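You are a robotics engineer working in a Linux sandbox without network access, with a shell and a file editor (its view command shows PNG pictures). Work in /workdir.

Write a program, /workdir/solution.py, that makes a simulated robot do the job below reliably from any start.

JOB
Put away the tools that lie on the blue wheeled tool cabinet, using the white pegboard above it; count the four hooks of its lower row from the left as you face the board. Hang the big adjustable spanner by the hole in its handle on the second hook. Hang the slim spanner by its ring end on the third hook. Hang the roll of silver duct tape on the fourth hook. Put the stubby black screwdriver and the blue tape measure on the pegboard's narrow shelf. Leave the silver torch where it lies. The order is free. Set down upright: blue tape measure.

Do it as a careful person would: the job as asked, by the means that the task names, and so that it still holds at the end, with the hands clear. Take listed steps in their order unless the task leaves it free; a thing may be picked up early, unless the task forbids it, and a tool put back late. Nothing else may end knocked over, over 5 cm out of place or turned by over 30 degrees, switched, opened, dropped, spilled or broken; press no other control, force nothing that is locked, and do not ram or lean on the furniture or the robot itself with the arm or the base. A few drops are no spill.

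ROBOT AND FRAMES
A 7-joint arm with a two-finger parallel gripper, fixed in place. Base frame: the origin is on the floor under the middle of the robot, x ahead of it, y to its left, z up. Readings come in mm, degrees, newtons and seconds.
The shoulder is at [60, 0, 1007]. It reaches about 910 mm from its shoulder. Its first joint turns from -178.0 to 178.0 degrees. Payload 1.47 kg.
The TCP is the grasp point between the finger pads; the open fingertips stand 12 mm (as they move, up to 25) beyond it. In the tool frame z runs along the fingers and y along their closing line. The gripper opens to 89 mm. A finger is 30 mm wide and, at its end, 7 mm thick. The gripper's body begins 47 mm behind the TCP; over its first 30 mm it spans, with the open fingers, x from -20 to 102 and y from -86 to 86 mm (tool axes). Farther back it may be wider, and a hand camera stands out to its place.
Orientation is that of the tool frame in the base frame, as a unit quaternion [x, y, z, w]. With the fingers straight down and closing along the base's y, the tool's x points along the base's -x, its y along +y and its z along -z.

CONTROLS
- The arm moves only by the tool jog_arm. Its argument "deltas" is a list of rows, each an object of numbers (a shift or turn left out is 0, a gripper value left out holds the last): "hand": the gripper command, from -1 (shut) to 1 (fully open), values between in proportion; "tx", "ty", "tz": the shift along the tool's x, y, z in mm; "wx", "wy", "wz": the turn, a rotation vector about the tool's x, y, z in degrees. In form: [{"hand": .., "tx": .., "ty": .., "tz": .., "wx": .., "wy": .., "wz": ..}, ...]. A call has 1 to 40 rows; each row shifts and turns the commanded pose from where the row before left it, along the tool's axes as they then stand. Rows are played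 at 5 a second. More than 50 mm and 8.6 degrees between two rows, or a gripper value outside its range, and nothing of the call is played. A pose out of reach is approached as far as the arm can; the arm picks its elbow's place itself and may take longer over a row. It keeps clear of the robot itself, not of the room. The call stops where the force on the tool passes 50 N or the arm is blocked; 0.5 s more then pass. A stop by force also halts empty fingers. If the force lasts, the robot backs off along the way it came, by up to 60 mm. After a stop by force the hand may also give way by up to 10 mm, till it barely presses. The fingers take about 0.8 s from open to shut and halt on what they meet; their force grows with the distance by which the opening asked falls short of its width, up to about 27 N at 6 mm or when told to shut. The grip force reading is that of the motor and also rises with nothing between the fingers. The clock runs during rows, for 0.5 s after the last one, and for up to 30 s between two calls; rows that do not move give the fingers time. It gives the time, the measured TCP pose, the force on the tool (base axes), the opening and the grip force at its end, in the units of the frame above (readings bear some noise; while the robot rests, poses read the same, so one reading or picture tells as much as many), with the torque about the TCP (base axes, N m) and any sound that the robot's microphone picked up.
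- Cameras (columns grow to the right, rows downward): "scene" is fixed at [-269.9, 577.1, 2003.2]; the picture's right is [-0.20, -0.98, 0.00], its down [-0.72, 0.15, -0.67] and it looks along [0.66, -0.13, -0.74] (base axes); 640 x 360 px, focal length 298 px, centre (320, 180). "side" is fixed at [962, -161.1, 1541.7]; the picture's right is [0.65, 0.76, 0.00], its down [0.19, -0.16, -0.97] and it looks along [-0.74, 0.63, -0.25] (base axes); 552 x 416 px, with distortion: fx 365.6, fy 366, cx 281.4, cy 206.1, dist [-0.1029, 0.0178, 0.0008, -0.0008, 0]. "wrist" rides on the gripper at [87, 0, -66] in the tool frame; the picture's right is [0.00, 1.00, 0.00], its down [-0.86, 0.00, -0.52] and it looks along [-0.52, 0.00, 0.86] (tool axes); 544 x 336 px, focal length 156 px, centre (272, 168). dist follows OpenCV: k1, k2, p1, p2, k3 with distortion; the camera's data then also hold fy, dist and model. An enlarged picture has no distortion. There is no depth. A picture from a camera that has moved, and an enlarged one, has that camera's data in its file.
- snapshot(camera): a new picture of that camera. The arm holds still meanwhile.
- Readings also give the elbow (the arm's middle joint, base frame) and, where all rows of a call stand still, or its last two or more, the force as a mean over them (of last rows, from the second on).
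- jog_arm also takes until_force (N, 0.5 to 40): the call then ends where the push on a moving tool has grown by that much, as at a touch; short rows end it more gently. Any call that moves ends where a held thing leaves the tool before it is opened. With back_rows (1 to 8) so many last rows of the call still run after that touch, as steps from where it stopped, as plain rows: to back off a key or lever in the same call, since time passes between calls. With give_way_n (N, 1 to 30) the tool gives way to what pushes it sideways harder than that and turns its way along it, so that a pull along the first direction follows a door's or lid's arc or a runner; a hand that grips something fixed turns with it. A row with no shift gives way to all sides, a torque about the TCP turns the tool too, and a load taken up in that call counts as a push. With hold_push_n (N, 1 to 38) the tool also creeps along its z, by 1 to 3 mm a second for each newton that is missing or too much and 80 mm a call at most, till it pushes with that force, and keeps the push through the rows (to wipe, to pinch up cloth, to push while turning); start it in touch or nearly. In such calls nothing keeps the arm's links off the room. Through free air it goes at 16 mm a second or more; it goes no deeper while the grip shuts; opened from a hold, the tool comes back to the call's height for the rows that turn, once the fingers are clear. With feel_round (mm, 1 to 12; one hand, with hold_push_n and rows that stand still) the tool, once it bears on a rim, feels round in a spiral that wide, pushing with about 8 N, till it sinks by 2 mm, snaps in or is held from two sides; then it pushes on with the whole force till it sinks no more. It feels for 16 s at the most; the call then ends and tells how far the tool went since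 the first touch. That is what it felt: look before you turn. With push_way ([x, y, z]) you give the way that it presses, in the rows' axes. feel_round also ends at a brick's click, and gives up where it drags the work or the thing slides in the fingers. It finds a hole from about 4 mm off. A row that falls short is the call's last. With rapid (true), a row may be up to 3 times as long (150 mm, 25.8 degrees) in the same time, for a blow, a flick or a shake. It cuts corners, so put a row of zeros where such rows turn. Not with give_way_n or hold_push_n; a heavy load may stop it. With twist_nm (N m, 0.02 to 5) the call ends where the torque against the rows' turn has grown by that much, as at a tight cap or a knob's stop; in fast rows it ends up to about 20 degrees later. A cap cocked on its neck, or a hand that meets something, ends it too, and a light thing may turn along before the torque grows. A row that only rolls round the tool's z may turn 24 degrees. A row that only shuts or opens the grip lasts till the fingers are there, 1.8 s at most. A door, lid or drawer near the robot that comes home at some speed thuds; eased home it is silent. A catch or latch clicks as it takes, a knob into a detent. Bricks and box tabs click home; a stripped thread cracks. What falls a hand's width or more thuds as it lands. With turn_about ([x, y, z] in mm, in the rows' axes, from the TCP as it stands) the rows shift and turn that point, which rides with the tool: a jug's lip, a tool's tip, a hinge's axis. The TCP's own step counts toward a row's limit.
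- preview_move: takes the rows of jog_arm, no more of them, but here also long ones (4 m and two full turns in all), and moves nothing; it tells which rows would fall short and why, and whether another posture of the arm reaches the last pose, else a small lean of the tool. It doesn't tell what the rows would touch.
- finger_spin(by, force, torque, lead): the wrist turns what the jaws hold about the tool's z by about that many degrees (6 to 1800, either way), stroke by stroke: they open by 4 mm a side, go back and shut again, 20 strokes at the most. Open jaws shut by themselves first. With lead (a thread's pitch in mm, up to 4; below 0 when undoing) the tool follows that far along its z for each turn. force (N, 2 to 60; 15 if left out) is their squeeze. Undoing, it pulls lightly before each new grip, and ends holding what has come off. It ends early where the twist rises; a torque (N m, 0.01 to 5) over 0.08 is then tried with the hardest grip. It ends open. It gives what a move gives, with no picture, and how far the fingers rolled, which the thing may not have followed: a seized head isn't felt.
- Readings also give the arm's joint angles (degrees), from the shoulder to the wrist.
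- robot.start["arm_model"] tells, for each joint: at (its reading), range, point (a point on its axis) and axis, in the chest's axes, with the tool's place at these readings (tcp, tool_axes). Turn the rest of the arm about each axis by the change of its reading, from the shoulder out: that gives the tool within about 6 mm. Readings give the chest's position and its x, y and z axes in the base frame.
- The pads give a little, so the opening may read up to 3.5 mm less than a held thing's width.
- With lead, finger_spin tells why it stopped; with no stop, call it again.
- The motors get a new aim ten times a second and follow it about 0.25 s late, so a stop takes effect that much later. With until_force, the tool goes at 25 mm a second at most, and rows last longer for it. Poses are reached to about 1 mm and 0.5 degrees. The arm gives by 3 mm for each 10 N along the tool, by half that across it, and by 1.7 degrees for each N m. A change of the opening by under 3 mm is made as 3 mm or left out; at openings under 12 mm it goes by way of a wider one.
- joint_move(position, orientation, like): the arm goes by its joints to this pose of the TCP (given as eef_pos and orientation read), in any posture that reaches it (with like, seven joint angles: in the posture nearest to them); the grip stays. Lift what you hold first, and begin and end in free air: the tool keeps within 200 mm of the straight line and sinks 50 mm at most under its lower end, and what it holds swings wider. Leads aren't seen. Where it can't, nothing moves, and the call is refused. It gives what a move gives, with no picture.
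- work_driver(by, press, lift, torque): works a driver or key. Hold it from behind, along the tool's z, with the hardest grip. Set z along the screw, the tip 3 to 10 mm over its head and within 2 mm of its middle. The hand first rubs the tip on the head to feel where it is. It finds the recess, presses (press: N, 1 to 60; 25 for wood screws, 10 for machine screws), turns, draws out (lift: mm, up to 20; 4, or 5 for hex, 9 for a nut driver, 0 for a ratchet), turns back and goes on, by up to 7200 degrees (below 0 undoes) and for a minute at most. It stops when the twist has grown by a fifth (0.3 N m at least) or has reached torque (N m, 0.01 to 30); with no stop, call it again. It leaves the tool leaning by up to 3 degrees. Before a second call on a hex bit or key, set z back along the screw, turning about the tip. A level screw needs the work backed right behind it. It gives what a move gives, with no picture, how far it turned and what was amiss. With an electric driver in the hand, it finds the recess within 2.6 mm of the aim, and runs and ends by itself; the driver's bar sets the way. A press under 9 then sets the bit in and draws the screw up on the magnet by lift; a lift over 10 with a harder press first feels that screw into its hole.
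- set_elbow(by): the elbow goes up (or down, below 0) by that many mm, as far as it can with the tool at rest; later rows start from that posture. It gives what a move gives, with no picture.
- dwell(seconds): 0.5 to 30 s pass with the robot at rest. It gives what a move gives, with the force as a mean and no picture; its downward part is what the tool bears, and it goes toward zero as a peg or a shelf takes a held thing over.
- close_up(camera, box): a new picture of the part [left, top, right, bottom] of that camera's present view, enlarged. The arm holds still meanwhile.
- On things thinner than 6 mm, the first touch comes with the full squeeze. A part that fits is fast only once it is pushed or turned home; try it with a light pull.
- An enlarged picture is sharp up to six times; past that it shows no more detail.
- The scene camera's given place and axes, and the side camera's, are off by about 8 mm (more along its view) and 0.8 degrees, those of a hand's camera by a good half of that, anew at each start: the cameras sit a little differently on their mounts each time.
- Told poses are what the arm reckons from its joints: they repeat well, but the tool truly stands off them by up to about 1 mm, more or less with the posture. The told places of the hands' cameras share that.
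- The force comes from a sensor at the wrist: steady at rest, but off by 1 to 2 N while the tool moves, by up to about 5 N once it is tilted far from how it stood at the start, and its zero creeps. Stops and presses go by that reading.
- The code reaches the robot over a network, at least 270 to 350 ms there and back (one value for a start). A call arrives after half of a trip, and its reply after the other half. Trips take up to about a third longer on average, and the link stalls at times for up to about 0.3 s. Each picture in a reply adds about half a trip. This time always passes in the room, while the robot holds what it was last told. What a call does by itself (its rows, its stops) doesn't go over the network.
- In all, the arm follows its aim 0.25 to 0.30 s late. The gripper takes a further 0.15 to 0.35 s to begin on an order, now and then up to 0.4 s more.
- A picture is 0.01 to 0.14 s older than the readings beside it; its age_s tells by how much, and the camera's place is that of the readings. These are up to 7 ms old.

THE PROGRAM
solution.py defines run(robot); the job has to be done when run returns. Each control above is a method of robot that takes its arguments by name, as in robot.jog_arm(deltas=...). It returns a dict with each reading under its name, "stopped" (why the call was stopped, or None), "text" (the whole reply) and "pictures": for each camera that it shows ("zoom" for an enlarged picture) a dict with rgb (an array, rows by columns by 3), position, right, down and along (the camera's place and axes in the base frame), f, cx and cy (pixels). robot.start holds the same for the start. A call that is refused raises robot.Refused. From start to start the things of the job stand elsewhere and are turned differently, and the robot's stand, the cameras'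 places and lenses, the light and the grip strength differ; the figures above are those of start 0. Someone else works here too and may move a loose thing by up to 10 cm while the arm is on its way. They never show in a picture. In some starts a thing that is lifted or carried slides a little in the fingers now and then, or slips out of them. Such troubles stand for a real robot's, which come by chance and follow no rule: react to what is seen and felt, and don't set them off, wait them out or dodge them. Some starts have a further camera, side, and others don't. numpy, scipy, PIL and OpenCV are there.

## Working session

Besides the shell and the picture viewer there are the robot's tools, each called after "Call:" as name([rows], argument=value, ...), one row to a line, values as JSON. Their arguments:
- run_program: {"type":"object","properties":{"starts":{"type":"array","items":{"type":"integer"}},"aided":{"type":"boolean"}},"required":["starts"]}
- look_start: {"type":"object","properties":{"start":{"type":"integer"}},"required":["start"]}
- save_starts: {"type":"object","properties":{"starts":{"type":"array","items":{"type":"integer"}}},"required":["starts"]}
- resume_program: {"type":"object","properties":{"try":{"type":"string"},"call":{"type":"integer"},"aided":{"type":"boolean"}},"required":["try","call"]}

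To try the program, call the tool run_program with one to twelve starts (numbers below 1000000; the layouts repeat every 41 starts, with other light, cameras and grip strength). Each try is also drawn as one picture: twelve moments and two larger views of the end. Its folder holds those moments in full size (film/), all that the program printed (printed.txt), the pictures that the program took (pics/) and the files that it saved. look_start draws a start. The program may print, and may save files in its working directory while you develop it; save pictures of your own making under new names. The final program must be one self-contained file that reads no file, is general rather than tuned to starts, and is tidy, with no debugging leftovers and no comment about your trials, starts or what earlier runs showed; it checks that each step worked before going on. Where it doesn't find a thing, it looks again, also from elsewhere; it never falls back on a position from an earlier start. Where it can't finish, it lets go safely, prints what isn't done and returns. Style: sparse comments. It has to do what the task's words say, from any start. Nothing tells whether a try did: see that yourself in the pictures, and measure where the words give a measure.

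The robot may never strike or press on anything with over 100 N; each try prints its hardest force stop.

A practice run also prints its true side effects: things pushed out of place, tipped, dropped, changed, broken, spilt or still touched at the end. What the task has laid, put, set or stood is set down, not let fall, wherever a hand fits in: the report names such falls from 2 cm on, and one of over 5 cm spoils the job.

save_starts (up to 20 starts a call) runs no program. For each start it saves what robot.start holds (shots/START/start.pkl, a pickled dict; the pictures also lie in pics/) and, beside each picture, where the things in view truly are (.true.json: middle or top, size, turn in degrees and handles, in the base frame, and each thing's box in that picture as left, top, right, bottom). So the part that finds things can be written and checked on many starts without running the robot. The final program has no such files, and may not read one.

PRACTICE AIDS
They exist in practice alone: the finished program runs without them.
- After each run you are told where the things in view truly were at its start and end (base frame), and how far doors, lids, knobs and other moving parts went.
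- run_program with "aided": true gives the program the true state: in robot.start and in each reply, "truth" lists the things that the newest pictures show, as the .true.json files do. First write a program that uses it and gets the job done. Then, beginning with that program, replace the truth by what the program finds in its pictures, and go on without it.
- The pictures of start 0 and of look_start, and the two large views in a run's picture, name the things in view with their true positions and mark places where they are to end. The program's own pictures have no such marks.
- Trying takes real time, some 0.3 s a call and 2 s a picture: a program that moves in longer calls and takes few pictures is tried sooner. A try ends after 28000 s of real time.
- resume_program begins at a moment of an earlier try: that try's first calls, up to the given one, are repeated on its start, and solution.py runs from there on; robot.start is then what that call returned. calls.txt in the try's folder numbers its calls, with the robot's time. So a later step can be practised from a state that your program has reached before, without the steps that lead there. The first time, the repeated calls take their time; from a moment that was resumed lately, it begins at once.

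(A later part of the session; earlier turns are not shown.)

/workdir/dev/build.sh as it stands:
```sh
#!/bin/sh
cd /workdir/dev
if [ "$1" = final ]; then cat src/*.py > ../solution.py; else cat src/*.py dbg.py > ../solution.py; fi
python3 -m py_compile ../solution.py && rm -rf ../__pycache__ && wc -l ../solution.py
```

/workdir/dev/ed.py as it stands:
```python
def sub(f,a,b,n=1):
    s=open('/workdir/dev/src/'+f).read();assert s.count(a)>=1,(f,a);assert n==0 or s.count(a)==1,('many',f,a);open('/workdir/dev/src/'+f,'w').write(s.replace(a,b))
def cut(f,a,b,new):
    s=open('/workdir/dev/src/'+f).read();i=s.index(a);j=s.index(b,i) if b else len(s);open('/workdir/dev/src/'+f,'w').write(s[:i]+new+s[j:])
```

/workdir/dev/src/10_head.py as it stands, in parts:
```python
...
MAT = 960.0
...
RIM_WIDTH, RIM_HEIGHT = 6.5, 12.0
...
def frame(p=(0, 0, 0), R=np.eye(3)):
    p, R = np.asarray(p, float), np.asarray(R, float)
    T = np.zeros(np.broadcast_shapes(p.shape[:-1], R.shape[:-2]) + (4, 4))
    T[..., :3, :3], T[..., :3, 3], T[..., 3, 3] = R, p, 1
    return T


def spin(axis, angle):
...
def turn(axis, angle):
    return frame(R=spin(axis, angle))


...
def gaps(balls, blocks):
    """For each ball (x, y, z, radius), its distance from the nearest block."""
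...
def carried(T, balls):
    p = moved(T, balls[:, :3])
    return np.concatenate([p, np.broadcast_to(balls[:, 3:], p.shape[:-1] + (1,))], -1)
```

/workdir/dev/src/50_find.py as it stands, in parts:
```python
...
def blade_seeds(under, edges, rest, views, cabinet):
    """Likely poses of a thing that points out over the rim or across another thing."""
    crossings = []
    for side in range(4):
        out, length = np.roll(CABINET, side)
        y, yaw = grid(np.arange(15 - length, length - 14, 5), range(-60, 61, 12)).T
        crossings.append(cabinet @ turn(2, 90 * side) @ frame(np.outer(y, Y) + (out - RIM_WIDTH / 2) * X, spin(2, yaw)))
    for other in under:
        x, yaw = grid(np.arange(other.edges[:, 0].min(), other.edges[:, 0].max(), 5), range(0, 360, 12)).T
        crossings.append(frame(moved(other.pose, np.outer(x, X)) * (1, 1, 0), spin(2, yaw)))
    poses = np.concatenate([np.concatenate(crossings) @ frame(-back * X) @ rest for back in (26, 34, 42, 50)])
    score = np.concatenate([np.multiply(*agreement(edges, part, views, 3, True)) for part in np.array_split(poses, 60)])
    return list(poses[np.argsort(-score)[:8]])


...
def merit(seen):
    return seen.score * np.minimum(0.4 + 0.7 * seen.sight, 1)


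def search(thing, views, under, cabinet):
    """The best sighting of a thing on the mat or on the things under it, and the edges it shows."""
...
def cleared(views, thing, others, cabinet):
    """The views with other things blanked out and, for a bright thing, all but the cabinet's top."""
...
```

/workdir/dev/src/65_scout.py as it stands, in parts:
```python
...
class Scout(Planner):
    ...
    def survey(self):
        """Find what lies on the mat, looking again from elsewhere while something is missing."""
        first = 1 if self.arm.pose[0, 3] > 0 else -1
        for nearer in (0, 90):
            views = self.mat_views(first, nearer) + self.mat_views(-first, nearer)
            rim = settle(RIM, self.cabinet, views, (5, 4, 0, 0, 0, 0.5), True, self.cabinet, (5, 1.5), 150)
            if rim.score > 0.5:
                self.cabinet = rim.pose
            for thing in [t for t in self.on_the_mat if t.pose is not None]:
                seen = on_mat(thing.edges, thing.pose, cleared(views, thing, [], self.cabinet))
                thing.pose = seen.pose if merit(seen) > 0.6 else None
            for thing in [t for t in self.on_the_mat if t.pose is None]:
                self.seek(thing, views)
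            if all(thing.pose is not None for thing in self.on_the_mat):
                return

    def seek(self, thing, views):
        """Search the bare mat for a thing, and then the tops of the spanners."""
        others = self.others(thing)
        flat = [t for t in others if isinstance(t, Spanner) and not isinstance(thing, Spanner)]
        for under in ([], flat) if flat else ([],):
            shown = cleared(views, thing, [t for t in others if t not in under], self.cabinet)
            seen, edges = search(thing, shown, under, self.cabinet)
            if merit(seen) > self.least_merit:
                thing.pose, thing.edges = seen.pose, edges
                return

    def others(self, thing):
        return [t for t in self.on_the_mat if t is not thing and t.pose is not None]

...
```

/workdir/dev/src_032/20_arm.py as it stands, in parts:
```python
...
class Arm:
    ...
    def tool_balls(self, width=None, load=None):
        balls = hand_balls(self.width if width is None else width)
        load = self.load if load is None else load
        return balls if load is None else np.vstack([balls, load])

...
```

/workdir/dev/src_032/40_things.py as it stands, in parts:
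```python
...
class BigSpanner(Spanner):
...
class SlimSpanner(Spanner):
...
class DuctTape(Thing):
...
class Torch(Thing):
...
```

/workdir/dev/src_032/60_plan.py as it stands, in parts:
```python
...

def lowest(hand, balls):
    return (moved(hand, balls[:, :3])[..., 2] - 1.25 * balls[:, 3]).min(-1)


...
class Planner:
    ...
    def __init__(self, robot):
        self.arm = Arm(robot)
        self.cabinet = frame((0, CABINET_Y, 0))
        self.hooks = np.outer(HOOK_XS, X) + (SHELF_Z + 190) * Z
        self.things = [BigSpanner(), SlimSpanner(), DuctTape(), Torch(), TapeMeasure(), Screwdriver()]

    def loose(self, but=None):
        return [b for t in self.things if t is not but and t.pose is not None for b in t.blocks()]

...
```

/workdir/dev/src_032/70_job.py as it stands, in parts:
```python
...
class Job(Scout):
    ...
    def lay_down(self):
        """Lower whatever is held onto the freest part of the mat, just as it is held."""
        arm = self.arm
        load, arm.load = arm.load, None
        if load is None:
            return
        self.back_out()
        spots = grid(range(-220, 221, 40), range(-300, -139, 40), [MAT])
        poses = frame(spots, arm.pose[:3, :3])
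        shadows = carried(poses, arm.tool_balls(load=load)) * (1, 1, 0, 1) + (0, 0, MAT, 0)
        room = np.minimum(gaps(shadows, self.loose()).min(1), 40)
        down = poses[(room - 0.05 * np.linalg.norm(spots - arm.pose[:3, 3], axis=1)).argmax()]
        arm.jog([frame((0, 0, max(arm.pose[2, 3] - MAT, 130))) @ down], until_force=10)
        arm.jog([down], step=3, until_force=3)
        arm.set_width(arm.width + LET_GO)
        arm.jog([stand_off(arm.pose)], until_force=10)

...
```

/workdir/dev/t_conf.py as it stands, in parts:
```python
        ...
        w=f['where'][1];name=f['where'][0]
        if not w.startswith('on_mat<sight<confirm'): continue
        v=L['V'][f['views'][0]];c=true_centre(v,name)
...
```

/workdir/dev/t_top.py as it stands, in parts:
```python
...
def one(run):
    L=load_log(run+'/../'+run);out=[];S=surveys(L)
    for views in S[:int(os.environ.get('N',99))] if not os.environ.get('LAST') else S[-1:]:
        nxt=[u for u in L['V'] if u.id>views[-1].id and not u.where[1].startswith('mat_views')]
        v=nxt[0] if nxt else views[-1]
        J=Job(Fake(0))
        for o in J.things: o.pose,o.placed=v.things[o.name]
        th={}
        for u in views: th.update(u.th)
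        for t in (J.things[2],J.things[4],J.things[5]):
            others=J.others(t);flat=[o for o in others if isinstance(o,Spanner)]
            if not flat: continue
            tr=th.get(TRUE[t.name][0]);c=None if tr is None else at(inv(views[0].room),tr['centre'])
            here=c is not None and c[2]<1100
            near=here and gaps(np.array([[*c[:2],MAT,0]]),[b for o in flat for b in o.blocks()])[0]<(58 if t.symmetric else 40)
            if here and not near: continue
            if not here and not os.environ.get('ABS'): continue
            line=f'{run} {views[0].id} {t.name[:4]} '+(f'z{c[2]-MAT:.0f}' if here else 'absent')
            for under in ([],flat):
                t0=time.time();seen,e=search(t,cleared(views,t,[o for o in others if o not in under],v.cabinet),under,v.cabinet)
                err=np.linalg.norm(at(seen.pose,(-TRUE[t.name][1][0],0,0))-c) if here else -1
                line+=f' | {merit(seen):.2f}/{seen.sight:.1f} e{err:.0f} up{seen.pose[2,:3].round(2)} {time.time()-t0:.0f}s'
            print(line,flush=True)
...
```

```bash
cd /workdir/dev; cp final_032.py ../solution.py; for s in 41 44 47 50 53 56 59 62; do echo == $s; grep -E "^# search|^!!|^# move|confirm<" ../runs/036_start$s/spy.txt | tail -n +7 | grep -v "^[0-9]" | sed -e 's/confirm<approach//; s/grip z.*goal//; s/on_mat<sight<//' | cut -c1-130 | grep -E "search|!!|fit.*duct"; done; awk '{print $3,$4,$6,$(NF-4)}' /tmp/abs.txt | head -0; wc -l /tmp/abs.txt
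```

```text
== 41
!! screwdriver: INJECTED drop on adjustable spanner
# search screwdriver  0.38 sight 0.99 [186.0, -0.4, 976.5] 25 [0.0, 0.0, 1.0]
# search screwdriver on top 0.69 sight 0.99 [1.9, -279.4, 976.5] 4 [0.0, 0.0, 1.0]
!! screwdriver: it slipped out of the fingers
# search screwdriver  0.34 sight 0.84 [7.6, -9.8, 976.5] 140 [0.0, 0.0, 1.0]
# search screwdriver on top 0.73 sight 0.99 [2.3, -285.3, 976.5] 0 [0.0, 0.0, 1.0]
!! tape measure: INJECTED drop on slim spanner
# search tape measure  0.46 sight 0.60 [-101.1, -277.0, 993.5] -81 [0.0, 0.0, 1.0]
# search tape measure on top 0.70 sight 0.99 [-96.1, -274.3, 997.7] -84 [-0.1, 0.2, 1.0]
!! tape measure: it slipped out of the fingers
# search tape measure  0.67 sight 0.99 [123.4, -256.3, 993.5] -81 [0.0, 0.0, 1.0]
!! duct tape: the hand met something on its way down
# search duct tape  0.82 sight 0.99 [-177.5, -343.4, 984.0] 120 [0.0, 0.0, 1.0]
!! duct tape: INJECTED drop on adjustable spanner
# search duct tape  0.56 sight 0.73 [90.7, -282.4, 984.0] -59 [0.0, 0.0, 1.0]
!! duct tape: it is not where it was seen
# search duct tape  0.57 sight 0.72 [90.8, -282.7, 984.0] -59 [0.0, 0.0, 1.0]
!! three things done
== 44
!! screwdriver: INJECTED drop on adjustable spanner
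# search screwdriver  0.53 sight 0.49 [21.4, -306.7, 976.5] -2 [0.0, 0.0, 1.0]
!! tape measure: INJECTED drop on slim spanner
# search tape measure  0.59 sight 0.88 [-109.0, -364.8, 993.5] -8 [0.0, 0.0, 1.0]
# search screwdriver  0.49 sight 0.51 [22.7, -306.3, 976.5] -4 [0.0, 0.0, 1.0]
!! duct tape: INJECTED drop on slim spanner
# search slim spanner  0.45 sight 0.99 [-116.8, -240.6, 964.0] -65 [0.0, 0.0, 1.0]
# search duct tape  0.50 sight 0.91 [-68.7, -267.1, 984.0] 141 [0.0, 0.0, 1.0]
# search slim spanner  0.47 sight 0.99 [-116.6, -240.8, 964.0] -65 [0.0, 0.0, 1.0]
# search duct tape  0.54 sight 0.98 [-68.3, -267.7, 984.0] 173 [0.0, 0.0, 1.0]
!! duct tape: it is not where it was seen
# search slim spanner  0.45 sight 0.99 [-116.6, -240.3, 964.0] -65 [0.0, 0.0, 1.0]
# search duct tape  0.50 sight 0.90 [-68.5, -267.1, 984.0] 141 [0.0, 0.0, 1.0]
# search slim spanner  0.47 sight 0.99 [-116.2, -240.6, 964.0] -66 [0.0, 0.0, 1.0]
# search duct tape  0.58 sight 0.99 [-67.7, -268.4, 984.0] -157 [0.0, 0.0, 1.0]
!! duct tape: it is not where it was seen
# search slim spanner  0.44 sight 0.99 [-116.7, -240.5, 964.0] -65 [0.0, 0.0, 1.0]
# search duct tape  0.55 sight 0.96 [-68.2, -267.4, 984.0] -173 [0.0, 0.0, 1.0]
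# search slim spanner  0.47 sight 0.99 [-116.5, -241.2, 964.0] -65 [0.0, 0.0, 1.0]
# search duct tape  0.56 sight 0.92 [-64.1, -267.6, 984.0] -180 [0.0, 0.0, 1.0]
!! three things done
== 47
!! screwdriver: INJECTED drop on adjustable spanner
# search screwdriver  0.37 sight 0.99 [181.4, 3.0, 976.5] 156 [0.0, 0.0, 1.0]
# search screwdriver on top 0.78 sight 0.99 [78.2, -277.7, 976.5] 159 [0.0, 0.0, 1.0]
!! tape measure: INJECTED drop on adjustable spanner
# search tape measure  0.63 sight 0.86 [69.6, -221.3, 993.5] 166 [0.0, 0.0, 1.0]
!! tape measure: it slipped out of the fingers
# search tape measure  0.67 sight 0.99 [-140.9, -177.4, 993.5] 173 [0.0, 0.0, 1.0]
!! duct tape: INJECTED drop on slim spanner
# search duct tape  0.73 sight 0.87 [-110.2, -261.0, 984.0] 157 [0.0, 0.0, 1.0]
!! three things done
== 50
!! screwdriver: INJECTED drop on slim spanner
# search screwdriver  0.68 sight 0.83 [-115.5, -340.1, 976.5] -76 [0.0, 0.0, 1.0]
!! tape measure: INJECTED drop on adjustable spanner
# search tape measure  0.66 sight 0.89 [94.8, -219.8, 976.0] -93 [0.0, -1.0, 0.0]
!! tape measure: it slipped out of the fingers
# search tape measure  0.66 sight 0.86 [94.6, -219.8, 976.0] -89 [0.0, -1.0, 0.0]
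!! tape measure: it slipped out of the fingers
# search tape measure  0.69 sight 0.84 [93.1, -219.5, 976.0] -87 [0.0, -1.0, 0.0]
!! duct tape: INJECTED drop on adjustable spanner
# search duct tape  0.56 sight 0.74 [89.1, -343.0, 984.0] -9 [0.0, 0.0, 1.0]
!! duct tape: it is not where it was seen
# search duct tape  0.56 sight 0.73 [88.8, -342.9, 984.0] -55 [0.0, 0.0, 1.0]
!! duct tape: it is not where it was seen
# search duct tape  0.59 sight 0.73 [87.8, -343.9, 984.0] 27 [0.0, 0.0, 1.0]
!! duct tape: it is not between the fingers
# search duct tape  0.55 sight 0.73 [89.0, -342.8, 984.0] -11 [0.0, 0.0, 1.0]
!! duct tape: it is not where it was seen
# search duct tape  0.58 sight 0.73 [89.0, -343.3, 984.0] 27 [0.0, 0.0, 1.0]
!! duct tape: it is not where it was seen
# search duct tape  0.56 sight 0.78 [89.3, -343.4, 984.0] -49 [0.0, 0.0, 1.0]
!! duct tape: it is not where it was seen
# search duct tape  0.59 sight 0.73 [87.9, -344.3, 984.0] -91 [0.0, 0.0, 1.0]
!! duct tape: it is not where it was seen
# search duct tape  0.56 sight 0.73 [88.9, -342.9, 984.0] 35 [0.0, 0.0, 1.0]
!! duct tape: it is not where it was seen
# search duct tape  0.56 sight 0.73 [88.9, -342.9, 984.0] -48 [0.0, 0.0, 1.0]
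!! duct tape: it is not where it was seen
# search duct tape  0.60 sight 0.74 [87.7, -344.2, 984.0] 28 [0.0, 0.0, 1.0]
!! duct tape: it is not where it was seen
# search duct tape  0.55 sight 0.73 [88.8, -342.8, 984.0] 8 [0.0, 0.0, 1.0]
!! duct tape: it is not where it was seen
# search duct tape  0.56 sight 0.73 [89.0, -343.0, 984.0] -10 [0.0, 0.0, 1.0]
!! duct tape: it is not where it was seen
# search duct tape  0.59 sight 0.73 [87.6, -344.3, 984.0] 27 [0.0, 0.0, 1.0]
!! duct tape: it cannot go there as it is held
!! three things done
== 53
!! screwdriver: INJECTED drop on slim spanner
# search screwdriver  0.63 sight 0.69 [-75.4, -363.5, 976.5] 177 [0.0, 0.0, 1.0]
!! tape measure: INJECTED drop on adjustable spanner
# search tape measure  0.45 sight 0.77 [19.6, -221.9, 993.5] -51 [0.0, 0.0, 1.0]
# search tape measure on top 0.70 sight 0.99 [27.8, -225.2, 999.8] -49 [0.1, 0.2, 1.0]
!! duct tape: INJECTED drop on adjustable spanner
# search duct tape  0.57 sight 0.82 [110.7, -340.2, 984.0] -46 [0.0, 0.0, 1.0]
!! duct tape: it is not where it was seen
# search duct tape  0.58 sight 0.82 [110.6, -339.6, 984.0] -11 [0.0, 0.0, 1.0]
!! three things done
== 56
!! screwdriver: INJECTED drop on slim spanner
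# search screwdriver  0.66 sight 0.81 [-120.8, -327.3, 976.5] -71 [0.0, 0.0, 1.0]
!! tape measure: INJECTED drop on adjustable spanner
# search adjustable spanner  0.51 sight 0.99 [37.9, -185.4, 964.5] -90 [0.0, 0.0, 1.0]
# search tape measure  0.45 sight 0.73 [34.0, -207.0, 993.5] 161 [0.0, 0.0, 1.0]
# search tape measure on top 0.66 sight 0.99 [33.3, -211.4, 1003.3] 158 [-0.0, 0.0, 1.0]
!! duct tape: INJECTED drop on adjustable spanner
# search duct tape  0.61 sight 0.75 [88.7, -344.8, 984.0] -164 [0.0, 0.0, 1.0]
!! three things done
== 59
!! screwdriver: INJECTED drop on slim spanner
# search screwdriver  0.37 sight 0.82 [-164.3, -11.4, 976.5] 40 [0.0, 0.0, 1.0]
# search screwdriver on top 0.71 sight 0.99 [-103.1, -321.4, 976.5] -78 [0.0, 0.0, 1.0]
!! tape measure: INJECTED drop on adjustable spanner
# search tape measure  0.48 sight 0.69 [7.2, -297.9, 993.5] -15 [0.0, 0.0, 1.0]
!! duct tape: the hand met something on its way down
# search duct tape  0.79 sight 0.99 [-230.6, -98.8, 984.0] -89 [0.0, 0.0, 1.0]
!! three things done
== 62
!! screwdriver: INJECTED drop on slim spanner
# search tape measure  0.56 sight 0.99 [-159.4, -77.7, 993.5] -65 [0.0, 0.0, 1.0]
# search screwdriver  0.52 sight 0.69 [-122.5, -220.5, 976.5] -7 [0.0, 0.0, 1.0]
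!! tape measure: INJECTED drop on slim spanner
# search tape measure  0.43 sight 0.65 [-106.2, -246.9, 993.5] -18 [0.0, 0.0, 1.0]
# search tape measure on top 0.53 sight 0.99 [-112.3, -245.2, 993.5] -17 [0.0, 0.0, 1.0]
!! duct tape: INJECTED drop on slim spanner
# search slim spanner  0.58 sight 0.99 [-92.5, -217.8, 964.0] -90 [0.0, 0.0, 1.0]
# search duct tape  0.59 sight 0.76 [-125.0, -305.4, 984.0] 171 [0.0, 0.0, 1.0]
!! three things done
26 /tmp/abs.txt
```

```bash
cd /workdir/dev; cat /tmp/abs.txt | sed -e 's/e-1 //g; s/up\[[^]]*\]//g' | cut -c1-100; pgrep -f t_top
```

```text
029_start130 56 duct absent | 0.03/0.7  2s | 0.12/1.0  3s
029_start130 56 tape absent | 0.26/0.8  14s | 0.26/0.8  24s
029_start130 56 scre absent | 0.36/1.0  17s | 0.37/1.0  50s
029_start132 51 duct absent | 0.04/0.9  11s | 0.04/0.9  21s
029_start132 51 tape absent | 0.35/0.9  44s | 0.34/0.9  64s
029_start132 51 scre absent | 0.43/1.0  20s | 0.43/1.0  16s
029_start135 86 duct absent | 0.03/0.9  6s | 0.03/0.8  6s
029_start135 86 tape absent | 0.00/0.0  35s | 0.00/0.0  59s
029_start135 86 scre absent | 0.35/1.0  25s | 0.42/1.0  45s
029_start146 93 duct absent | 0.03/0.4  9s | 0.03/0.4  18s
029_start146 93 tape absent | 0.00/0.0  44s | 0.00/0.0  36s
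029_start146 93 scre absent | 0.34/1.0  24s | 0.33/1.0  31s
030_start165 38 duct absent | 0.04/0.8  10s | 0.07/1.0  14s
030_start165 38 tape absent | 0.00/0.0  39s | 0.00/0.0  41s
030_start165 38 scre absent | 0.34/1.0  10s | 0.46/1.0  28s
030_start167 59 duct absent | 0.03/0.7  6s | 0.06/0.8  11s
030_start167 59 tape absent | 0.21/0.6  29s | 0.25/0.5  42s
030_start167 59 scre absent | 0.31/0.9  11s | 0.39/1.0  21s
030_start180 25 tape absent | 0.29/1.0  18s | 0.32/1.0  41s
030_start180 25 scre absent | 0.36/1.0  8s | 0.49/1.0  12s
030_start184 50 tape absent | 0.00/0.0  21s | 0.18/1.0  19s
030_start184 50 scre absent | 0.33/1.0  6s | 0.42/1.0  11s
030_start186 31 duct absent | 0.04/0.7  2s | 0.08/1.0  4s
030_start186 31 tape absent | 0.19/0.7  19s | 0.32/1.0  30s
030_start186 31 scre absent | 0.36/1.0  6s | 0.43/1.0  12s
030_start192 20 scre absent | 0.41/1.0  6s | 0.42/1.0  14s
```

```bash
cd /workdir/dev; N=7 P=2 timeout 570 python3 t_top.py 036_start41 036_start44 036_start47 036_start53 036_start56 036_start62 036_start59 036_start50 2>&1 | grep -v scre | cut -c5-140
```

```text
start44 29 tape z36 | 0.59/0.9 e5 up[0. 0. 1.] 20s | 0.63/1.0 e4 up[0. 0. 1.] 12s
start41 42 tape z39 | 0.46/0.6 e8 up[0. 0. 1.] 19s | 0.71/1.0 e2 up[-0.07  0.17  0.98] 25s
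start41 75 duct z33 | 0.55/0.7 e11 up[0. 0. 1.] 2s | 0.73/1.0 e2 up[ 0.01 -0.18  0.98] 4s
start47 34 tape z38 | 0.63/0.9 e7 up[0. 0. 1.] 8s | 0.77/1.0 e2 up[0.13 0.09 0.99] 34s
start47 57 duct z27 | 0.73/0.9 e3 up[0. 0. 1.] 2s | 0.82/1.0 e2 up[-0.07  0.02  1.  ] 4s
start53 34 tape z39 | 0.45/0.7 e7 up[0. 0. 1.] 28s | 0.70/1.0 e3 up[0.13 0.18 0.98] 31s
start53 48 duct z33 | 0.57/0.8 e10 up[0. 0. 1.] 2s | 0.76/1.0 e1 up[-0.12 -0.09  0.99] 4s
start53 55 duct z33 | 0.58/0.8 e10 up[0. 0. 1.] 2s | 0.75/1.0 e1 up[-0.05 -0.15  0.99] 4s
start56 34 tape z42 | 0.46/0.8 e9 up[0. 0. 1.] 28s | 0.66/1.0 e2 up[-0.01  0.04  1.  ] 27s
start56 48 duct z33 | 0.62/0.8 e10 up[0. 0. 1.] 1s | 0.78/1.0 e2 up[ 0.12 -0.12  0.99] 3s
start62 30 tape z39 | 0.41/0.6 e6 up[0. 0. 1.] 26s | 0.53/1.0 e8 up[0. 0. 1.] 27s
start62 44 duct z28 | 0.60/0.8 e5 up[0. 0. 1.] 2s | 0.73/1.0 e3 up[-0.05  0.07  1.  ] 4s
start59 34 tape z41 | 0.48/0.7 e17 up[0. 0. 1.] 22s | 0.68/1.0 e7 up[0.15 0.07 0.99] 25s
start50 51 tape z16 | 0.69/0.8 e1 up[ 0. -1.  0.] 24s | 0.70/1.0 e1 up[ 0. -1.  0.] 31s
start50 69 duct z33 | 0.56/0.7 e11 up[0. 0. 1.] 2s | 0.71/1.0 e2 up[-0.07  0.15  0.99] 3s
start50 76 duct z33 | 0.56/0.7 e11 up[0. 0. 1.] 1s | 0.71/1.0 e2 up[ 0.03 -0.16  0.99] 3s
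```

```bash
cd /workdir/dev; python3 - <<'EOF'
from ed import *
sub('65_scout.py','''                self.seek(thing, views)
''','''                seen, edges = search(thing, cleared(views, thing, self.others(thing), self.cabinet), [], self.cabinet)
                if merit(seen) > self.least_merit:
                    thing.pose, thing.edges = seen.pose, edges
            for thing in [t for t in self.on_the_mat if isinstance(t, (DuctTape, ShelfThing))]:
                self.seek_on_spanners(thing, views)
''')
cut('65_scout.py','    def seek(self','    def others','''    def seek_on_spanners(self, thing, views):
        """A thing that is missing, or overlaps a spanner, may have fallen onto it."""
        under = [t for t in self.others(thing) if isinstance(t, Spanner)]
        tall = [t for t in self.others(thing) if t not in under]
        blocks = [part for spanner in under for part in spanner.blocks()]
        if under and (thing.pose is None or gaps(shadow(carried(thing.pose, thing.balls)), blocks).min() < 0):
            seen, edges = search(thing, cleared(views, thing, tall, self.cabinet), under, self.cabinet)
            if merit(seen) > self.least_merit + 0.05:
                thing.pose, thing.edges = seen.pose, edges

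''')
sub('60_plan.py','[BigSpanner(), SlimSpanner(), DuctTape(), Torch()','[DuctTape(), BigSpanner(), SlimSpanner(), Torch()')
sub('60_plan.py','''def lowest(hand''','''def shadow(balls):
    return balls * (1, 1, 0, 1) + (0, 0, MAT, 0)


def lowest(hand''')
sub('70_job.py','''        shadows = carried(poses, arm.tool_balls(load=load)) * (1, 1, 0, 1) + (0, 0, MAT, 0)
        room = np.minimum(gaps(shadows, self.loose()).min(1), 40)
''','''        room = np.minimum(gaps(shadow(carried(poses, arm.tool_balls(load=load))), self.loose()).min(1), 40)
''')
sub('50_find.py','''        crossings.append(cabinet @ turn(2, 90 * side) @ frame(np.outer(y, Y) + (out - RIM_WIDTH / 2) * X, spin(2, yaw)))
''','''        spots = np.outer(y, Y) + (out - RIM_WIDTH / 2) * X
        crossings.append(cabinet @ turn(2, 90 * side) @ frame(spots, spin(2, yaw)))
''')
s=open('t_top.py').read().replace('J.things[2],J.things[4]','J.things[0],J.things[4]');open('t_top.py','w').write(s)
EOF
grep -n "things\[" src/*.py; grep -n "shadow" src/*.py; awk 'length>120{print FILENAME": "FNR}' src/*.py; sed -n '/def survey/,/def others/p' src/65_scout.py; sed -n '/^def blade_seeds/,/^def cleared/p' src/50_find.py
```

```text
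src/60_plan.py:51:def shadow(balls):
src/65_scout.py:97:        if under and (thing.pose is None or gaps(shadow(carried(thing.pose, thing.balls)), blocks).min() < 0):
src/70_job.py:273:        room = np.minimum(gaps(shadow(carried(poses, arm.tool_balls(load=load))), self.loose()).min(1), 40)
    def survey(self):
        """Find what lies on the mat, looking again from elsewhere while something is missing."""
        first = 1 if self.arm.pose[0, 3] > 0 else -1
        for nearer in (0, 90):
            views = self.mat_views(first, nearer) + self.mat_views(-first, nearer)
            rim = settle(RIM, self.cabinet, views, (5, 4, 0, 0, 0, 0.5), True, self.cabinet, (5, 1.5), 150)
            if rim.score > 0.5:
                self.cabinet = rim.pose
            for thing in [t for t in self.on_the_mat if t.pose is not None]:
                seen = on_mat(thing.edges, thing.pose, cleared(views, thing, [], self.cabinet))
                thing.pose = seen.pose if merit(seen) > 0.6 else None
            for thing in [t for t in self.on_the_mat if t.pose is None]:
                seen, edges = search(thing, cleared(views, thing, self.others(thing), self.cabinet), [], self.cabinet)
                if merit(seen) > self.least_merit:
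                    thing.pose, thing.edges = seen.pose, edges
            for thing in [t for t in self.on_the_mat if isinstance(t, (DuctTape, ShelfThing))]:
                self.seek_on_spanners(thing, views)
            if all(thing.pose is not None for thing in self.on_the_mat):
                return

    def seek_on_spanners(self, thing, views):
        """A thing that is missing, or overlaps a spanner, may have fallen onto it."""
        under = [t for t in self.others(thing) if isinstance(t, Spanner)]
        tall = [t for t in self.others(thing) if t not in under]
        blocks = [part for spanner in under for part in spanner.blocks()]
        if under and (thing.pose is None or gaps(shadow(carried(thing.pose, thing.balls)), blocks).min() < 0):
            seen, edges = search(thing, cleared(views, thing, tall, self.cabinet), under, self.cabinet)
            if merit(seen) > self.least_merit + 0.05:
                thing.pose, thing.edges = seen.pose, edges

    def others(self, thing):
def blade_seeds(under, edges, rest, views, cabinet):
    """Likely poses of a thing that points out over the rim or across another thing."""
    crossings = []
    for side in range(4):
        out, length = np.roll(CABINET, side)
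        y, yaw = grid(np.arange(15 - length, length - 14, 5), range(-60, 61, 12)).T
        spots = np.outer(y, Y) + (out - RIM_WIDTH / 2) * X
        crossings.append(cabinet @ turn(2, 90 * side) @ frame(spots, spin(2, yaw)))
    for other in under:
        x, yaw = grid(np.arange(other.edges[:, 0].min(), other.edges[:, 0].max(), 5), range(0, 360, 12)).T
        crossings.append(frame(moved(other.pose, np.outer(x, X)) * (1, 1, 0), spin(2, yaw)))
    poses = np.concatenate([np.concatenate(crossings) @ frame(-back * X) @ rest for back in (26, 34, 42, 50)])
    score = np.concatenate([np.multiply(*agreement(edges, part, views, 3, True)) for part in np.array_split(poses, 60)])
    return list(poses[np.argsort(-score)[:8]])


def on_mat(edges, pose, views, spread=4.0, tilt=0.0):
    """The best fit near a pose, sliding and turning on the mat; with tilt it may also be propped up."""
    pivot = frame(at(pose, edges[:, :3].mean(0)))
    views = [v for v in views if agreement(edges, pose[None], [v], 3, True)[1] > 0.1]
    if not views:
        return Sighting(pose, 0, 0)
    return settle(edges, frame(1.5 * tilt * Z) @ pose, views, (spread, spread, tilt, tilt, tilt, spread), True, pivot,
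                  crowd=int(40 * spread + 300 * tilt), trust=0.001 * tilt)


def merit(seen):
    return seen.score * np.minimum(0.4 + 0.7 * seen.sight, 1)


def search(thing, views, under, cabinet):
    """The best sighting of a thing on the mat or on the things under it, and the edges it shows."""
    def is_inside(pose):
        return (np.abs(at(inv(cabinet) @ pose, thing.middle)[:2]) < CABINET + thing.overhang).all()

    def rank(found):
        return merit(found[0]) * is_inside(found[0].pose)

    found = [(Sighting(frame(), 0, 0), thing.edges)]
    for edges, rest in product(thing.outlines(), thing.rests()):
        kinds = edges[:, 16]
        sow = blue_seeds if BLUE in kinds else bright_seeds if BRIGHT in kinds else partial(blade_seeds, under)
        seeds = list(filter(is_inside, sow(edges, rest, views, cabinet)))
        rough = merit(Sighting(None, *agreement(edges, np.array(seeds), views, 3, True))) if seeds else np.zeros(0)
        likely = [seeds[n] for n in np.argsort(-rough)[:4] if rough[n] > 0.6 * rough.max()]
        found += [(on_mat(edges, seed, views), edges) for seed in likely]
        found.sort(key=rank, reverse=True)
        if rank(found[0]) > 0.62 and not isinstance(thing, Spanner):
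            break
    if (under or isinstance(thing, Spanner)) and rank(found[0]) < 0.75:
        propped = max(((on_mat(edges, seen.pose, views, tilt=4), edges) for seen, edges in found[:3]), key=rank)
        if rank(propped) > rank(found[0]) + 0.08:
            return propped
    return found[0]


def cleared(views, thing, others, cabinet):
```

```bash
cd /workdir/dev; ./build.sh; cat inject_heap.py >> ../solution.py; python3 -m py_compile ../solution.py; rm -rf ../__pycache__
```

```text
1990 ../solution.py
```

Call:
run_program(starts=[50,65,68,71,74,77,80,81], aided=true)

```text
start 50: the program ran to its end; ended at 727 s after 331 calls; force stops 0; side effects: duct tape on the floor; picture: runs/037_start50/film.png
truly, at the start (base frame, mm): stubby screwdriver middle [415.0, -98.0, 976.0], turned -168.0 degrees; pegboard shelf top [727.0, 150.0, 1228.0], turned -90.0 degrees; tape measure middle [693.0, 269.0, 993.0], turned -163.0 degrees; adjustable spanner middle [500.0, 112.0, 968.0], turned -180.0 degrees; bottom second pegboard hook top [726.0, 264.0, 1423.0], turned -90.0 degrees; spanner middle [480.0, 232.0, 964.0], turned 180.0 degrees; bottom third pegboard hook top [726.0, 36.0, 1423.0], turned -90.0 degrees; duct tape middle [663.0, 416.0, 984.0], turned 60.0 degrees; bottom right pegboard hook top [719.0, -218.0, 1423.0], turned -90.0 degrees; top tool cabinet drawer middle [454.0, 150.0, 872.0], slid to 15.3 (shut 0.0, open 375.0); torch middle [670.0, -88.0, 982.0], turned 0.0 degrees; wire brush middle [751.0, -41.0, 1497.0], turned 0.0 degrees
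truly, at the end (base frame, mm): stubby screwdriver middle [730.0, 156.0, 1244.0], turned 38.0 degrees; pegboard shelf top [727.0, 150.0, 1228.0], turned -90.0 degrees; tape measure middle [730.0, 355.0, 1261.0], turned 21.0 degrees; adjustable spanner middle [687.0, 267.0, 1329.0], turned 178.0 degrees; bottom second pegboard hook top [726.0, 264.0, 1423.0], turned -90.0 degrees; spanner middle [719.0, 35.0, 1341.0], turned -171.0 degrees; bottom third pegboard hook top [726.0, 36.0, 1423.0], turned -90.0 degrees; duct tape middle [703.0, 698.0, 24.0], turned 73.0 degrees; bottom right pegboard hook top [719.0, -218.0, 1423.0], turned -90.0 degrees; wire brush middle [751.0, -41.0, 1497.0], turned 0.0 degrees; masking tape middle [752.0, 137.0, 1589.0], turned 79.0 degrees; torch middle [670.0, -88.0, 982.0], turned 0.0 degrees
truly, parts that move: top tool cabinet drawer slides from 0 (shut) to 375 (open) mm: 15.3 at the start, 15.3 to 15.3 on the way, 15.3 at the end; second tool cabinet drawer slides from 0 (shut) to 375 (open) mm: 0 at the start, 0 to 0 on the way, 0 at the end; third tool cabinet drawer slides from 0 (shut) to 375 (open) mm: 0 at the start, 0 to 0 on the way, 0 at the end; fourth tool cabinet drawer slides from 0 (shut) to 375 (open) mm: 0 at the start, 0 to 0 on the way, 0 at the end
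screwdriver: INJECTED drop on slim spanner
screwdriver: it slipped out of the fingers
tape measure: INJECTED drop on slim spanner
duct tape: it slipped out of the fingers
duct tape: it slipped out of the fingers
Not done: duct tape

start 65: the program ran to its end; ended at 520 s after 191 calls; force stops 0; side effects: none; picture: runs/037_start65/film.png
truly, at the start (base frame, mm): stubby screwdriver middle [409.0, 267.0, 976.0], turned 141.0 degrees; pegboard shelf top [479.0, 620.0, 1228.0], turned -45.0 degrees; tape measure middle [506.0, 610.0, 993.0], turned -137.0 degrees; adjustable spanner middle [351.0, 427.0, 968.0], turned -135.0 degrees; bottom second pegboard hook top [397.0, 700.0, 1423.0], turned -45.0 degrees; spanner middle [270.0, 512.0, 964.0], turned -99.0 degrees; bottom third pegboard hook top [559.0, 538.0, 1423.0], turned -45.0 degrees; duct tape middle [338.0, 742.0, 984.0], turned 18.0 degrees; bottom right pegboard hook top [734.0, 354.0, 1423.0], turned -45.0 degrees
truly, at the end (base frame, mm): stubby screwdriver middle [487.0, 623.0, 1244.0], turned 78.0 degrees; pegboard shelf top [479.0, 620.0, 1228.0], turned -45.0 degrees; tape measure middle [336.0, 765.0, 1261.0], turned -106.0 degrees; adjustable spanner middle [351.0, 427.0, 968.0], turned -135.0 degrees; bottom second pegboard hook top [397.0, 700.0, 1423.0], turned -45.0 degrees; spanner middle [271.0, 512.0, 964.0], turned -99.0 degrees; bottom third pegboard hook top [559.0, 538.0, 1423.0], turned -45.0 degrees; duct tape middle [734.0, 356.0, 1387.0], turned 138.0 degrees; bottom right pegboard hook top [734.0, 354.0, 1423.0], turned -45.0 degrees; wire brush middle [630.0, 502.0, 1497.0], turned 45.0 degrees; torch middle [612.0, 406.0, 982.0],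 turned 45.0 degrees; masking tape middle [505.0, 628.0, 1589.0], turned 124.0 degrees
truly, parts that move: top tool cabinet drawer slides from 0 (shut) to 375 (open) mm: 0 at the start, 0 to 0 on the way, 0 at the end; second tool cabinet drawer slides from 0 (shut) to 375 (open) mm: 0 at the start, 0 to 0 on the way, 0 at the end; third tool cabinet drawer slides from 0 (shut) to 375 (open) mm: 0 at the start, 0 to 0 on the way, 0 at the end; fourth tool cabinet drawer slides from 0 (shut) to 375 (open) mm: 0 at the start, 0 to 0 on the way, 0 at the end
screwdriver: INJECTED drop on slim spanner
tape measure: INJECTED drop on slim spanner
duct tape: INJECTED drop on adjustable spanner
three things done

start 68: the program ran to its end; ended at 563 s after 211 calls; force stops 0; side effects: none; picture: runs/037_start68/film.png
truly, at the start (base frame, mm): stubby screwdriver middle [417.0, -32.0, 976.0], turned -66.0 degrees; pegboard shelf top [727.0, 150.0, 1228.0], turned -90.0 degrees; tape measure middle [663.0, 440.0, 993.0], turned -68.0 degrees; adjustable spanner middle [470.0, 132.0, 968.0], turned -164.0 degrees; bottom second pegboard hook top [726.0, 264.0, 1423.0], turned -90.0 degrees; spanner middle [492.0, 247.0, 964.0], turned 16.0 degrees; bottom third pegboard hook top [726.0, 36.0, 1423.0], turned -90.0 degrees; duct tape middle [402.0, 389.0, 984.0], turned -74.0 degrees; bottom right pegboard hook top [719.0, -218.0, 1423.0], turned -90.0 degrees; top tool cabinet drawer middle [454.0, 150.0, 872.0], slid to 15.4 (shut 0.0, open 375.0); torch middle [670.0, -76.0, 982.0], turned 0.0 degrees; wire brush middle [751.0, -41.0, 1497.0], turned 0.0 degrees
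truly, at the end (base frame, mm): stubby screwdriver middle [735.0, 157.0, 1244.0], turned 42.0 degrees; pegboard shelf top [727.0, 150.0, 1228.0], turned -90.0 degrees; tape measure middle [731.0, 357.0, 1261.0], turned -140.0 degrees; adjustable spanner middle [470.0, 132.0, 968.0], turned -164.0 degrees; bottom second pegboard hook top [726.0, 264.0, 1423.0], turned -90.0 degrees; spanner middle [493.0, 246.0, 964.0], turned 16.0 degrees; bottom third pegboard hook top [726.0, 36.0, 1423.0], turned -90.0 degrees; duct tape middle [722.0, -218.0, 1387.0], turned -101.0 degrees; bottom right pegboard hook top [719.0, -218.0, 1423.0], turned -90.0 degrees; wire brush middle [751.0, -41.0, 1497.0], turned 0.0 degrees; torch middle [670.0, -76.0, 982.0], turned 0.0 degrees; masking tape middle [752.0, 137.0, 1589.0], turned 79.0 degrees
truly, parts that move: top tool cabinet drawer slides from 0 (shut) to 375 (open) mm: 15.4 at the start, 15.4 to 15.4 on the way, 15.4 at the end; second tool cabinet drawer slides from 0 (shut) to 375 (open) mm: 0 at the start, 0 to 0 on the way, 0 at the end; third tool cabinet drawer slides from 0 (shut) to 375 (open) mm: 0 at the start, 0 to 0 on the way, 0 at the end
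screwdriver: INJECTED drop on slim spanner
screwdriver: it is not between the fingers
tape measure: INJECTED drop on slim spanner
duct tape: INJECTED drop on adjustable spanner
three things done

start 71: the program ran to its end; ended at 1369 s after 552 calls; force stops 0; side effects: none; picture: runs/037_start71/film.png
truly, at the start (base frame, mm): stubby screwdriver middle [451.0, 187.0, 976.0], turned -3.0 degrees; pegboard shelf top [549.0, 549.0, 1228.0], turned -45.0 degrees; tape measure middle [542.0, 549.0, 993.0], turned -164.0 degrees; adjustable spanner middle [389.0, 342.0, 968.0], turned 40.0 degrees; bottom second pegboard hook top [468.0, 629.0, 1423.0], turned -45.0 degrees; spanner middle [315.0, 435.0, 964.0], turned -135.0 degrees; bottom third pegboard hook top [629.0, 468.0, 1423.0], turned -45.0 degrees; duct tape middle [170.0, 474.0, 984.0], turned -23.0 degrees; bottom right pegboard hook top [804.0, 283.0, 1423.0], turned -45.0 degrees
truly, at the end (base frame, mm): stubby screwdriver middle [410.0, 411.0, 976.0], turned 51.0 degrees; pegboard shelf top [549.0, 549.0, 1228.0], turned -45.0 degrees; tape measure middle [576.0, 527.0, 1261.0], turned -135.0 degrees; adjustable spanner middle [442.0, 604.0, 1330.0], turned -135.0 degrees; bottom second pegboard hook top [468.0, 629.0, 1423.0], turned -45.0 degrees; spanner middle [625.0, 464.0, 1341.0], turned -134.0 degrees; bottom third pegboard hook top [629.0, 468.0, 1423.0], turned -45.0 degrees; duct tape middle [809.0, 288.0, 1387.0], turned 136.0 degrees; bottom right pegboard hook top [804.0, 283.0, 1423.0], turned -45.0 degrees; wire brush middle [701.0, 432.0, 1497.0], turned 45.0 degrees; masking tape middle [576.0, 558.0, 1589.0], turned 124.0 degrees
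truly, parts that move: top tool cabinet drawer slides from 0 (shut) to 375 (open) mm: 0 at the start, 0 to 0 on the way, 0 at the end; second tool cabinet drawer slides from 0 (shut) to 375 (open) mm: 0 at the start, 0 to 0 on the way, 0 at the end; third tool cabinet drawer slides from 0 (shut) to 375 (open) mm: 0 at the start, 0 to 0 on the way, 0 at the end
screwdriver: INJECTED drop on slim spanner
tape measure: INJECTED drop on slim spanner
duct tape: INJECTED drop on adjustable spanner
screwdriver: it is not where it was seen
Not done: screwdriver

start 74: the program ran to its end; ended at 447 s after 169 calls; force stops 0; side effects: none; picture: runs/037_start74/film.png
truly, at the start (base frame, mm): stubby screwdriver middle [538.0, 220.0, 976.0], turned 161.0 degrees; pegboard shelf top [479.0, 549.0, 1228.0], turned -45.0 degrees; tape measure middle [442.0, 571.0, 993.0], turned 61.0 degrees; adjustable spanner middle [383.0, 354.0, 968.0], turned -135.0 degrees; bottom second pegboard hook top [397.0, 629.0, 1423.0], turned -45.0 degrees; spanner middle [245.0, 380.0, 964.0], turned 83.0 degrees; bottom third pegboard hook top [559.0, 468.0, 1423.0], turned -45.0 degrees; duct tape middle [118.0, 532.0, 984.0], turned -135.0 degrees; bottom right pegboard hook top [734.0, 283.0, 1423.0], turned -45.0 degrees
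truly, at the end (base frame, mm): stubby screwdriver middle [483.0, 554.0, 1244.0], turned 83.0 degrees; pegboard shelf top [479.0, 549.0, 1228.0], turned -45.0 degrees; tape measure middle [337.0, 698.0, 1261.0], turned -125.0 degrees; adjustable spanner middle [383.0, 354.0, 968.0], turned -135.0 degrees; bottom second pegboard hook top [397.0, 629.0, 1423.0], turned -45.0 degrees; spanner middle [244.0, 381.0, 964.0], turned 84.0 degrees; bottom third pegboard hook top [559.0, 468.0, 1423.0], turned -45.0 degrees; duct tape middle [734.0, 283.0, 1387.0], turned 125.0 degrees; bottom right pegboard hook top [734.0, 283.0, 1423.0], turned -45.0 degrees; wire brush middle [630.0, 432.0, 1497.0], turned 45.0 degrees; torch middle [644.0, 333.0, 982.0], turned 45.0 degrees
truly, parts that move: top tool cabinet drawer slides from 0 (shut) to 375 (open) mm: 0 at the start, 0 to 0 on the way, 0 at the end; second tool cabinet drawer slides from 0 (shut) to 375 (open) mm: 0 at the start, 0 to 0 on the way, 0 at the end; third tool cabinet drawer slides from 0 (shut) to 375 (open) mm: 0 at the start, 0 to 0 on the way, 0 at the end; fourth tool cabinet drawer slides from 0 (shut) to 375 (open) mm: 0 at the start, 0 to 0 on the way, 0 at the end
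screwdriver: INJECTED drop on slim spanner
tape measure: INJECTED drop on slim spanner
duct tape: INJECTED drop on slim spanner
three things done

start 77: the program ran to its end; ended at 680 s after 226 calls; force stops 0; side effects: none; picture: runs/037_start77/film.png
truly, at the start (base frame, mm): stubby screwdriver middle [461.0, 232.0, 976.0], turned 153.0 degrees; pegboard shelf top [479.0, 620.0, 1228.0], turned -45.0 degrees; tape measure middle [539.0, 527.0, 993.0], turned 50.0 degrees; adjustable spanner middle [330.0, 383.0, 968.0], turned -11.0 degrees; bottom second pegboard hook top [397.0, 700.0, 1423.0], turned -45.0 degrees; spanner middle [251.0, 498.0, 964.0], turned -135.0 degrees; bottom third pegboard hook top [559.0, 538.0, 1423.0], turned -45.0 degrees; duct tape middle [361.0, 650.0, 984.0], turned -33.0 degrees; bottom right pegboard hook top [734.0, 354.0, 1423.0], turned -45.0 degrees
truly, at the end (base frame, mm): stubby screwdriver middle [456.0, 651.0, 1244.0], turned 85.0 degrees; pegboard shelf top [479.0, 620.0, 1228.0], turned -45.0 degrees; tape measure middle [505.0, 596.0, 1261.0], turned -94.0 degrees; adjustable spanner middle [416.0, 395.0, 968.0], turned -12.0 degrees; bottom second pegboard hook top [397.0, 700.0, 1423.0], turned -45.0 degrees; spanner middle [253.0, 496.0, 964.0], turned -137.0 degrees; bottom third pegboard hook top [559.0, 538.0, 1423.0], turned -45.0 degrees; duct tape middle [734.0, 354.0, 1388.0], turned -43.0 degrees; bottom right pegboard hook top [734.0, 354.0, 1423.0], turned -45.0 degrees; wire brush middle [630.0, 502.0, 1497.0], turned 45.0 degrees; torch middle [612.0, 407.0, 982.0], turned 45.0 degrees
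truly, parts that move: top tool cabinet drawer slides from 0 (shut) to 375 (open) mm: 0 at the start, 0 to 0 on the way, 0 at the end; second tool cabinet drawer slides from 0 (shut) to 375 (open) mm: 0 at the start, 0 to 0 on the way, 0 at the end; third tool cabinet drawer slides from 0 (shut) to 375 (open) mm: 0 at the start, 0 to 0 on the way, 0 at the end; fourth tool cabinet drawer slides from 0 (shut) to 375 (open) mm: 0 at the start, 0 to 0 on the way, 0 at the end
screwdriver: INJECTED drop on slim spanner
screwdriver: it slipped out of the fingers
tape measure: there is no room for the arm
tape measure: there is no room for the arm
tape measure: INJECTED drop on slim spanner
tape measure: it is not where it was seen
duct tape: INJECTED drop on adjustable spanner
three things done

start 80: the program ran to its end; ended at 417 s after 158 calls; force stops 0; side effects: none; picture: runs/037_start80/film.png
truly, at the start (base frame, mm): stubby screwdriver middle [391.0, 207.0, 976.0], turned 89.0 degrees; pegboard shelf top [479.0, 549.0, 1228.0], turned -45.0 degrees; tape measure middle [469.0, 526.0, 993.0], turned 95.0 degrees; adjustable spanner middle [338.0, 369.0, 968.0], turned -135.0 degrees; bottom second pegboard hook top [397.0, 629.0, 1423.0], turned -45.0 degrees; spanner middle [239.0, 440.0, 964.0], turned -135.0 degrees; bottom third pegboard hook top [559.0, 468.0, 1423.0], turned -45.0 degrees; duct tape middle [100.0, 483.0, 984.0], turned -149.0 degrees; bottom right pegboard hook top [734.0, 283.0, 1423.0], turned -45.0 degrees
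truly, at the end (base frame, mm): stubby screwdriver middle [485.0, 550.0, 1242.0], turned -71.0 degrees; pegboard shelf top [479.0, 549.0, 1228.0], turned -45.0 degrees; tape measure middle [334.0, 688.0, 1261.0], turned 85.0 degrees; adjustable spanner middle [338.0, 369.0, 968.0], turned -135.0 degrees; bottom second pegboard hook top [397.0, 629.0, 1423.0], turned -45.0 degrees; spanner middle [241.0, 436.0, 964.0], turned -134.0 degrees; bottom third pegboard hook top [559.0, 468.0, 1423.0], turned -45.0 degrees; duct tape middle [738.0, 288.0, 1387.0], turned 124.0 degrees; bottom right pegboard hook top [734.0, 283.0, 1423.0], turned -45.0 degrees; wire brush middle [630.0, 432.0, 1497.0], turned 45.0 degrees; torch middle [600.0, 348.0, 982.0], turned 45.0 degrees; masking tape middle [505.0, 558.0, 1589.0], turned 124.0 degrees
truly, parts that move: top tool cabinet drawer slides from 0 (shut) to 375 (open) mm: 0 at the start, 0 to 0 on the way, 0 at the end; second tool cabinet drawer slides from 0 (shut) to 375 (open) mm: 0 at the start, 0 to 0 on the way, 0 at the end; third tool cabinet drawer slides from 0 (shut) to 375 (open) mm: 0 at the start, 0 to 0 on the way, 0 at the end; fourth tool cabinet drawer slides from 0 (shut) to 375 (open) mm: 0 at the start, 0 to 0 on the way, 0 at the end
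screwdriver: it slipped out of the fingers
screwdriver: it slipped out of the fingers
tape measure: INJECTED drop on slim spanner
duct tape: INJECTED drop on adjustable spanner
three things done

start 81: the program ran to its end; ended at 444 s after 163 calls; force stops 0; side effects: none; picture: runs/037_start81/film.png
truly, at the start (base frame, mm): stubby screwdriver middle [448.0, -134.0, 976.0], turned -119.0 degrees; pegboard shelf top [727.0, 100.0, 1228.0], turned -90.0 degrees; tape measure middle [744.0, 199.0, 993.0], turned -143.0 degrees; adjustable spanner middle [522.0, 30.0, 968.0], turned -180.0 degrees; bottom second pegboard hook top [726.0, 214.0, 1423.0], turned -90.0 degrees; spanner middle [466.0, 181.0, 964.0], turned -151.0 degrees; bottom third pegboard hook top [726.0, -14.0, 1423.0], turned -90.0 degrees; duct tape middle [620.0, 340.0, 984.0], turned 107.0 degrees; bottom right pegboard hook top [719.0, -268.0, 1423.0], turned -90.0 degrees; top tool cabinet drawer middle [454.0, 100.0, 872.0], slid to 15.5 (shut 0.0, open 375.0)
truly, at the end (base frame, mm): stubby screwdriver middle [731.0, 93.0, 1244.0], turned -38.0 degrees; pegboard shelf top [727.0, 100.0, 1228.0], turned -90.0 degrees; tape measure middle [731.0, 306.0, 1261.0], turned 40.0 degrees; adjustable spanner middle [522.0, 30.0, 968.0], turned 180.0 degrees; bottom second pegboard hook top [726.0, 214.0, 1423.0], turned -90.0 degrees; spanner middle [465.0, 182.0, 964.0], turned -151.0 degrees; bottom third pegboard hook top [726.0, -14.0, 1423.0], turned -90.0 degrees; duct tape middle [721.0, -269.0, 1388.0], turned 90.0 degrees; bottom right pegboard hook top [719.0, -268.0, 1423.0], turned -90.0 degrees; wire brush middle [751.0, -91.0, 1497.0],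 turned 0.0 degrees; torch middle [692.0, -170.0, 982.0], turned 0.0 degrees; masking tape middle [752.0, 87.0, 1589.0], turned 79.0 degrees
truly, parts that move: top tool cabinet drawer slides from 0 (shut) to 375 (open) mm: 15.5 at the start, 15.5 to 15.5 on the way, 15.5 at the end; second tool cabinet drawer slides from 0 (shut) to 375 (open) mm: 0 at the start, 0 to 0 on the way, 0 at the end; third tool cabinet drawer slides from 0 (shut) to 375 (open) mm: 0 at the start, 0 to 0 on the way, 0 at the end; fourth tool cabinet drawer slides from 0 (shut) to 375 (open) mm: 0 at the start, 0 to 0 on the way, 0 at the end
screwdriver: INJECTED drop on slim spanner
tape measure: INJECTED drop on slim spanner
duct tape: INJECTED drop on adjustable spanner
three things done
```

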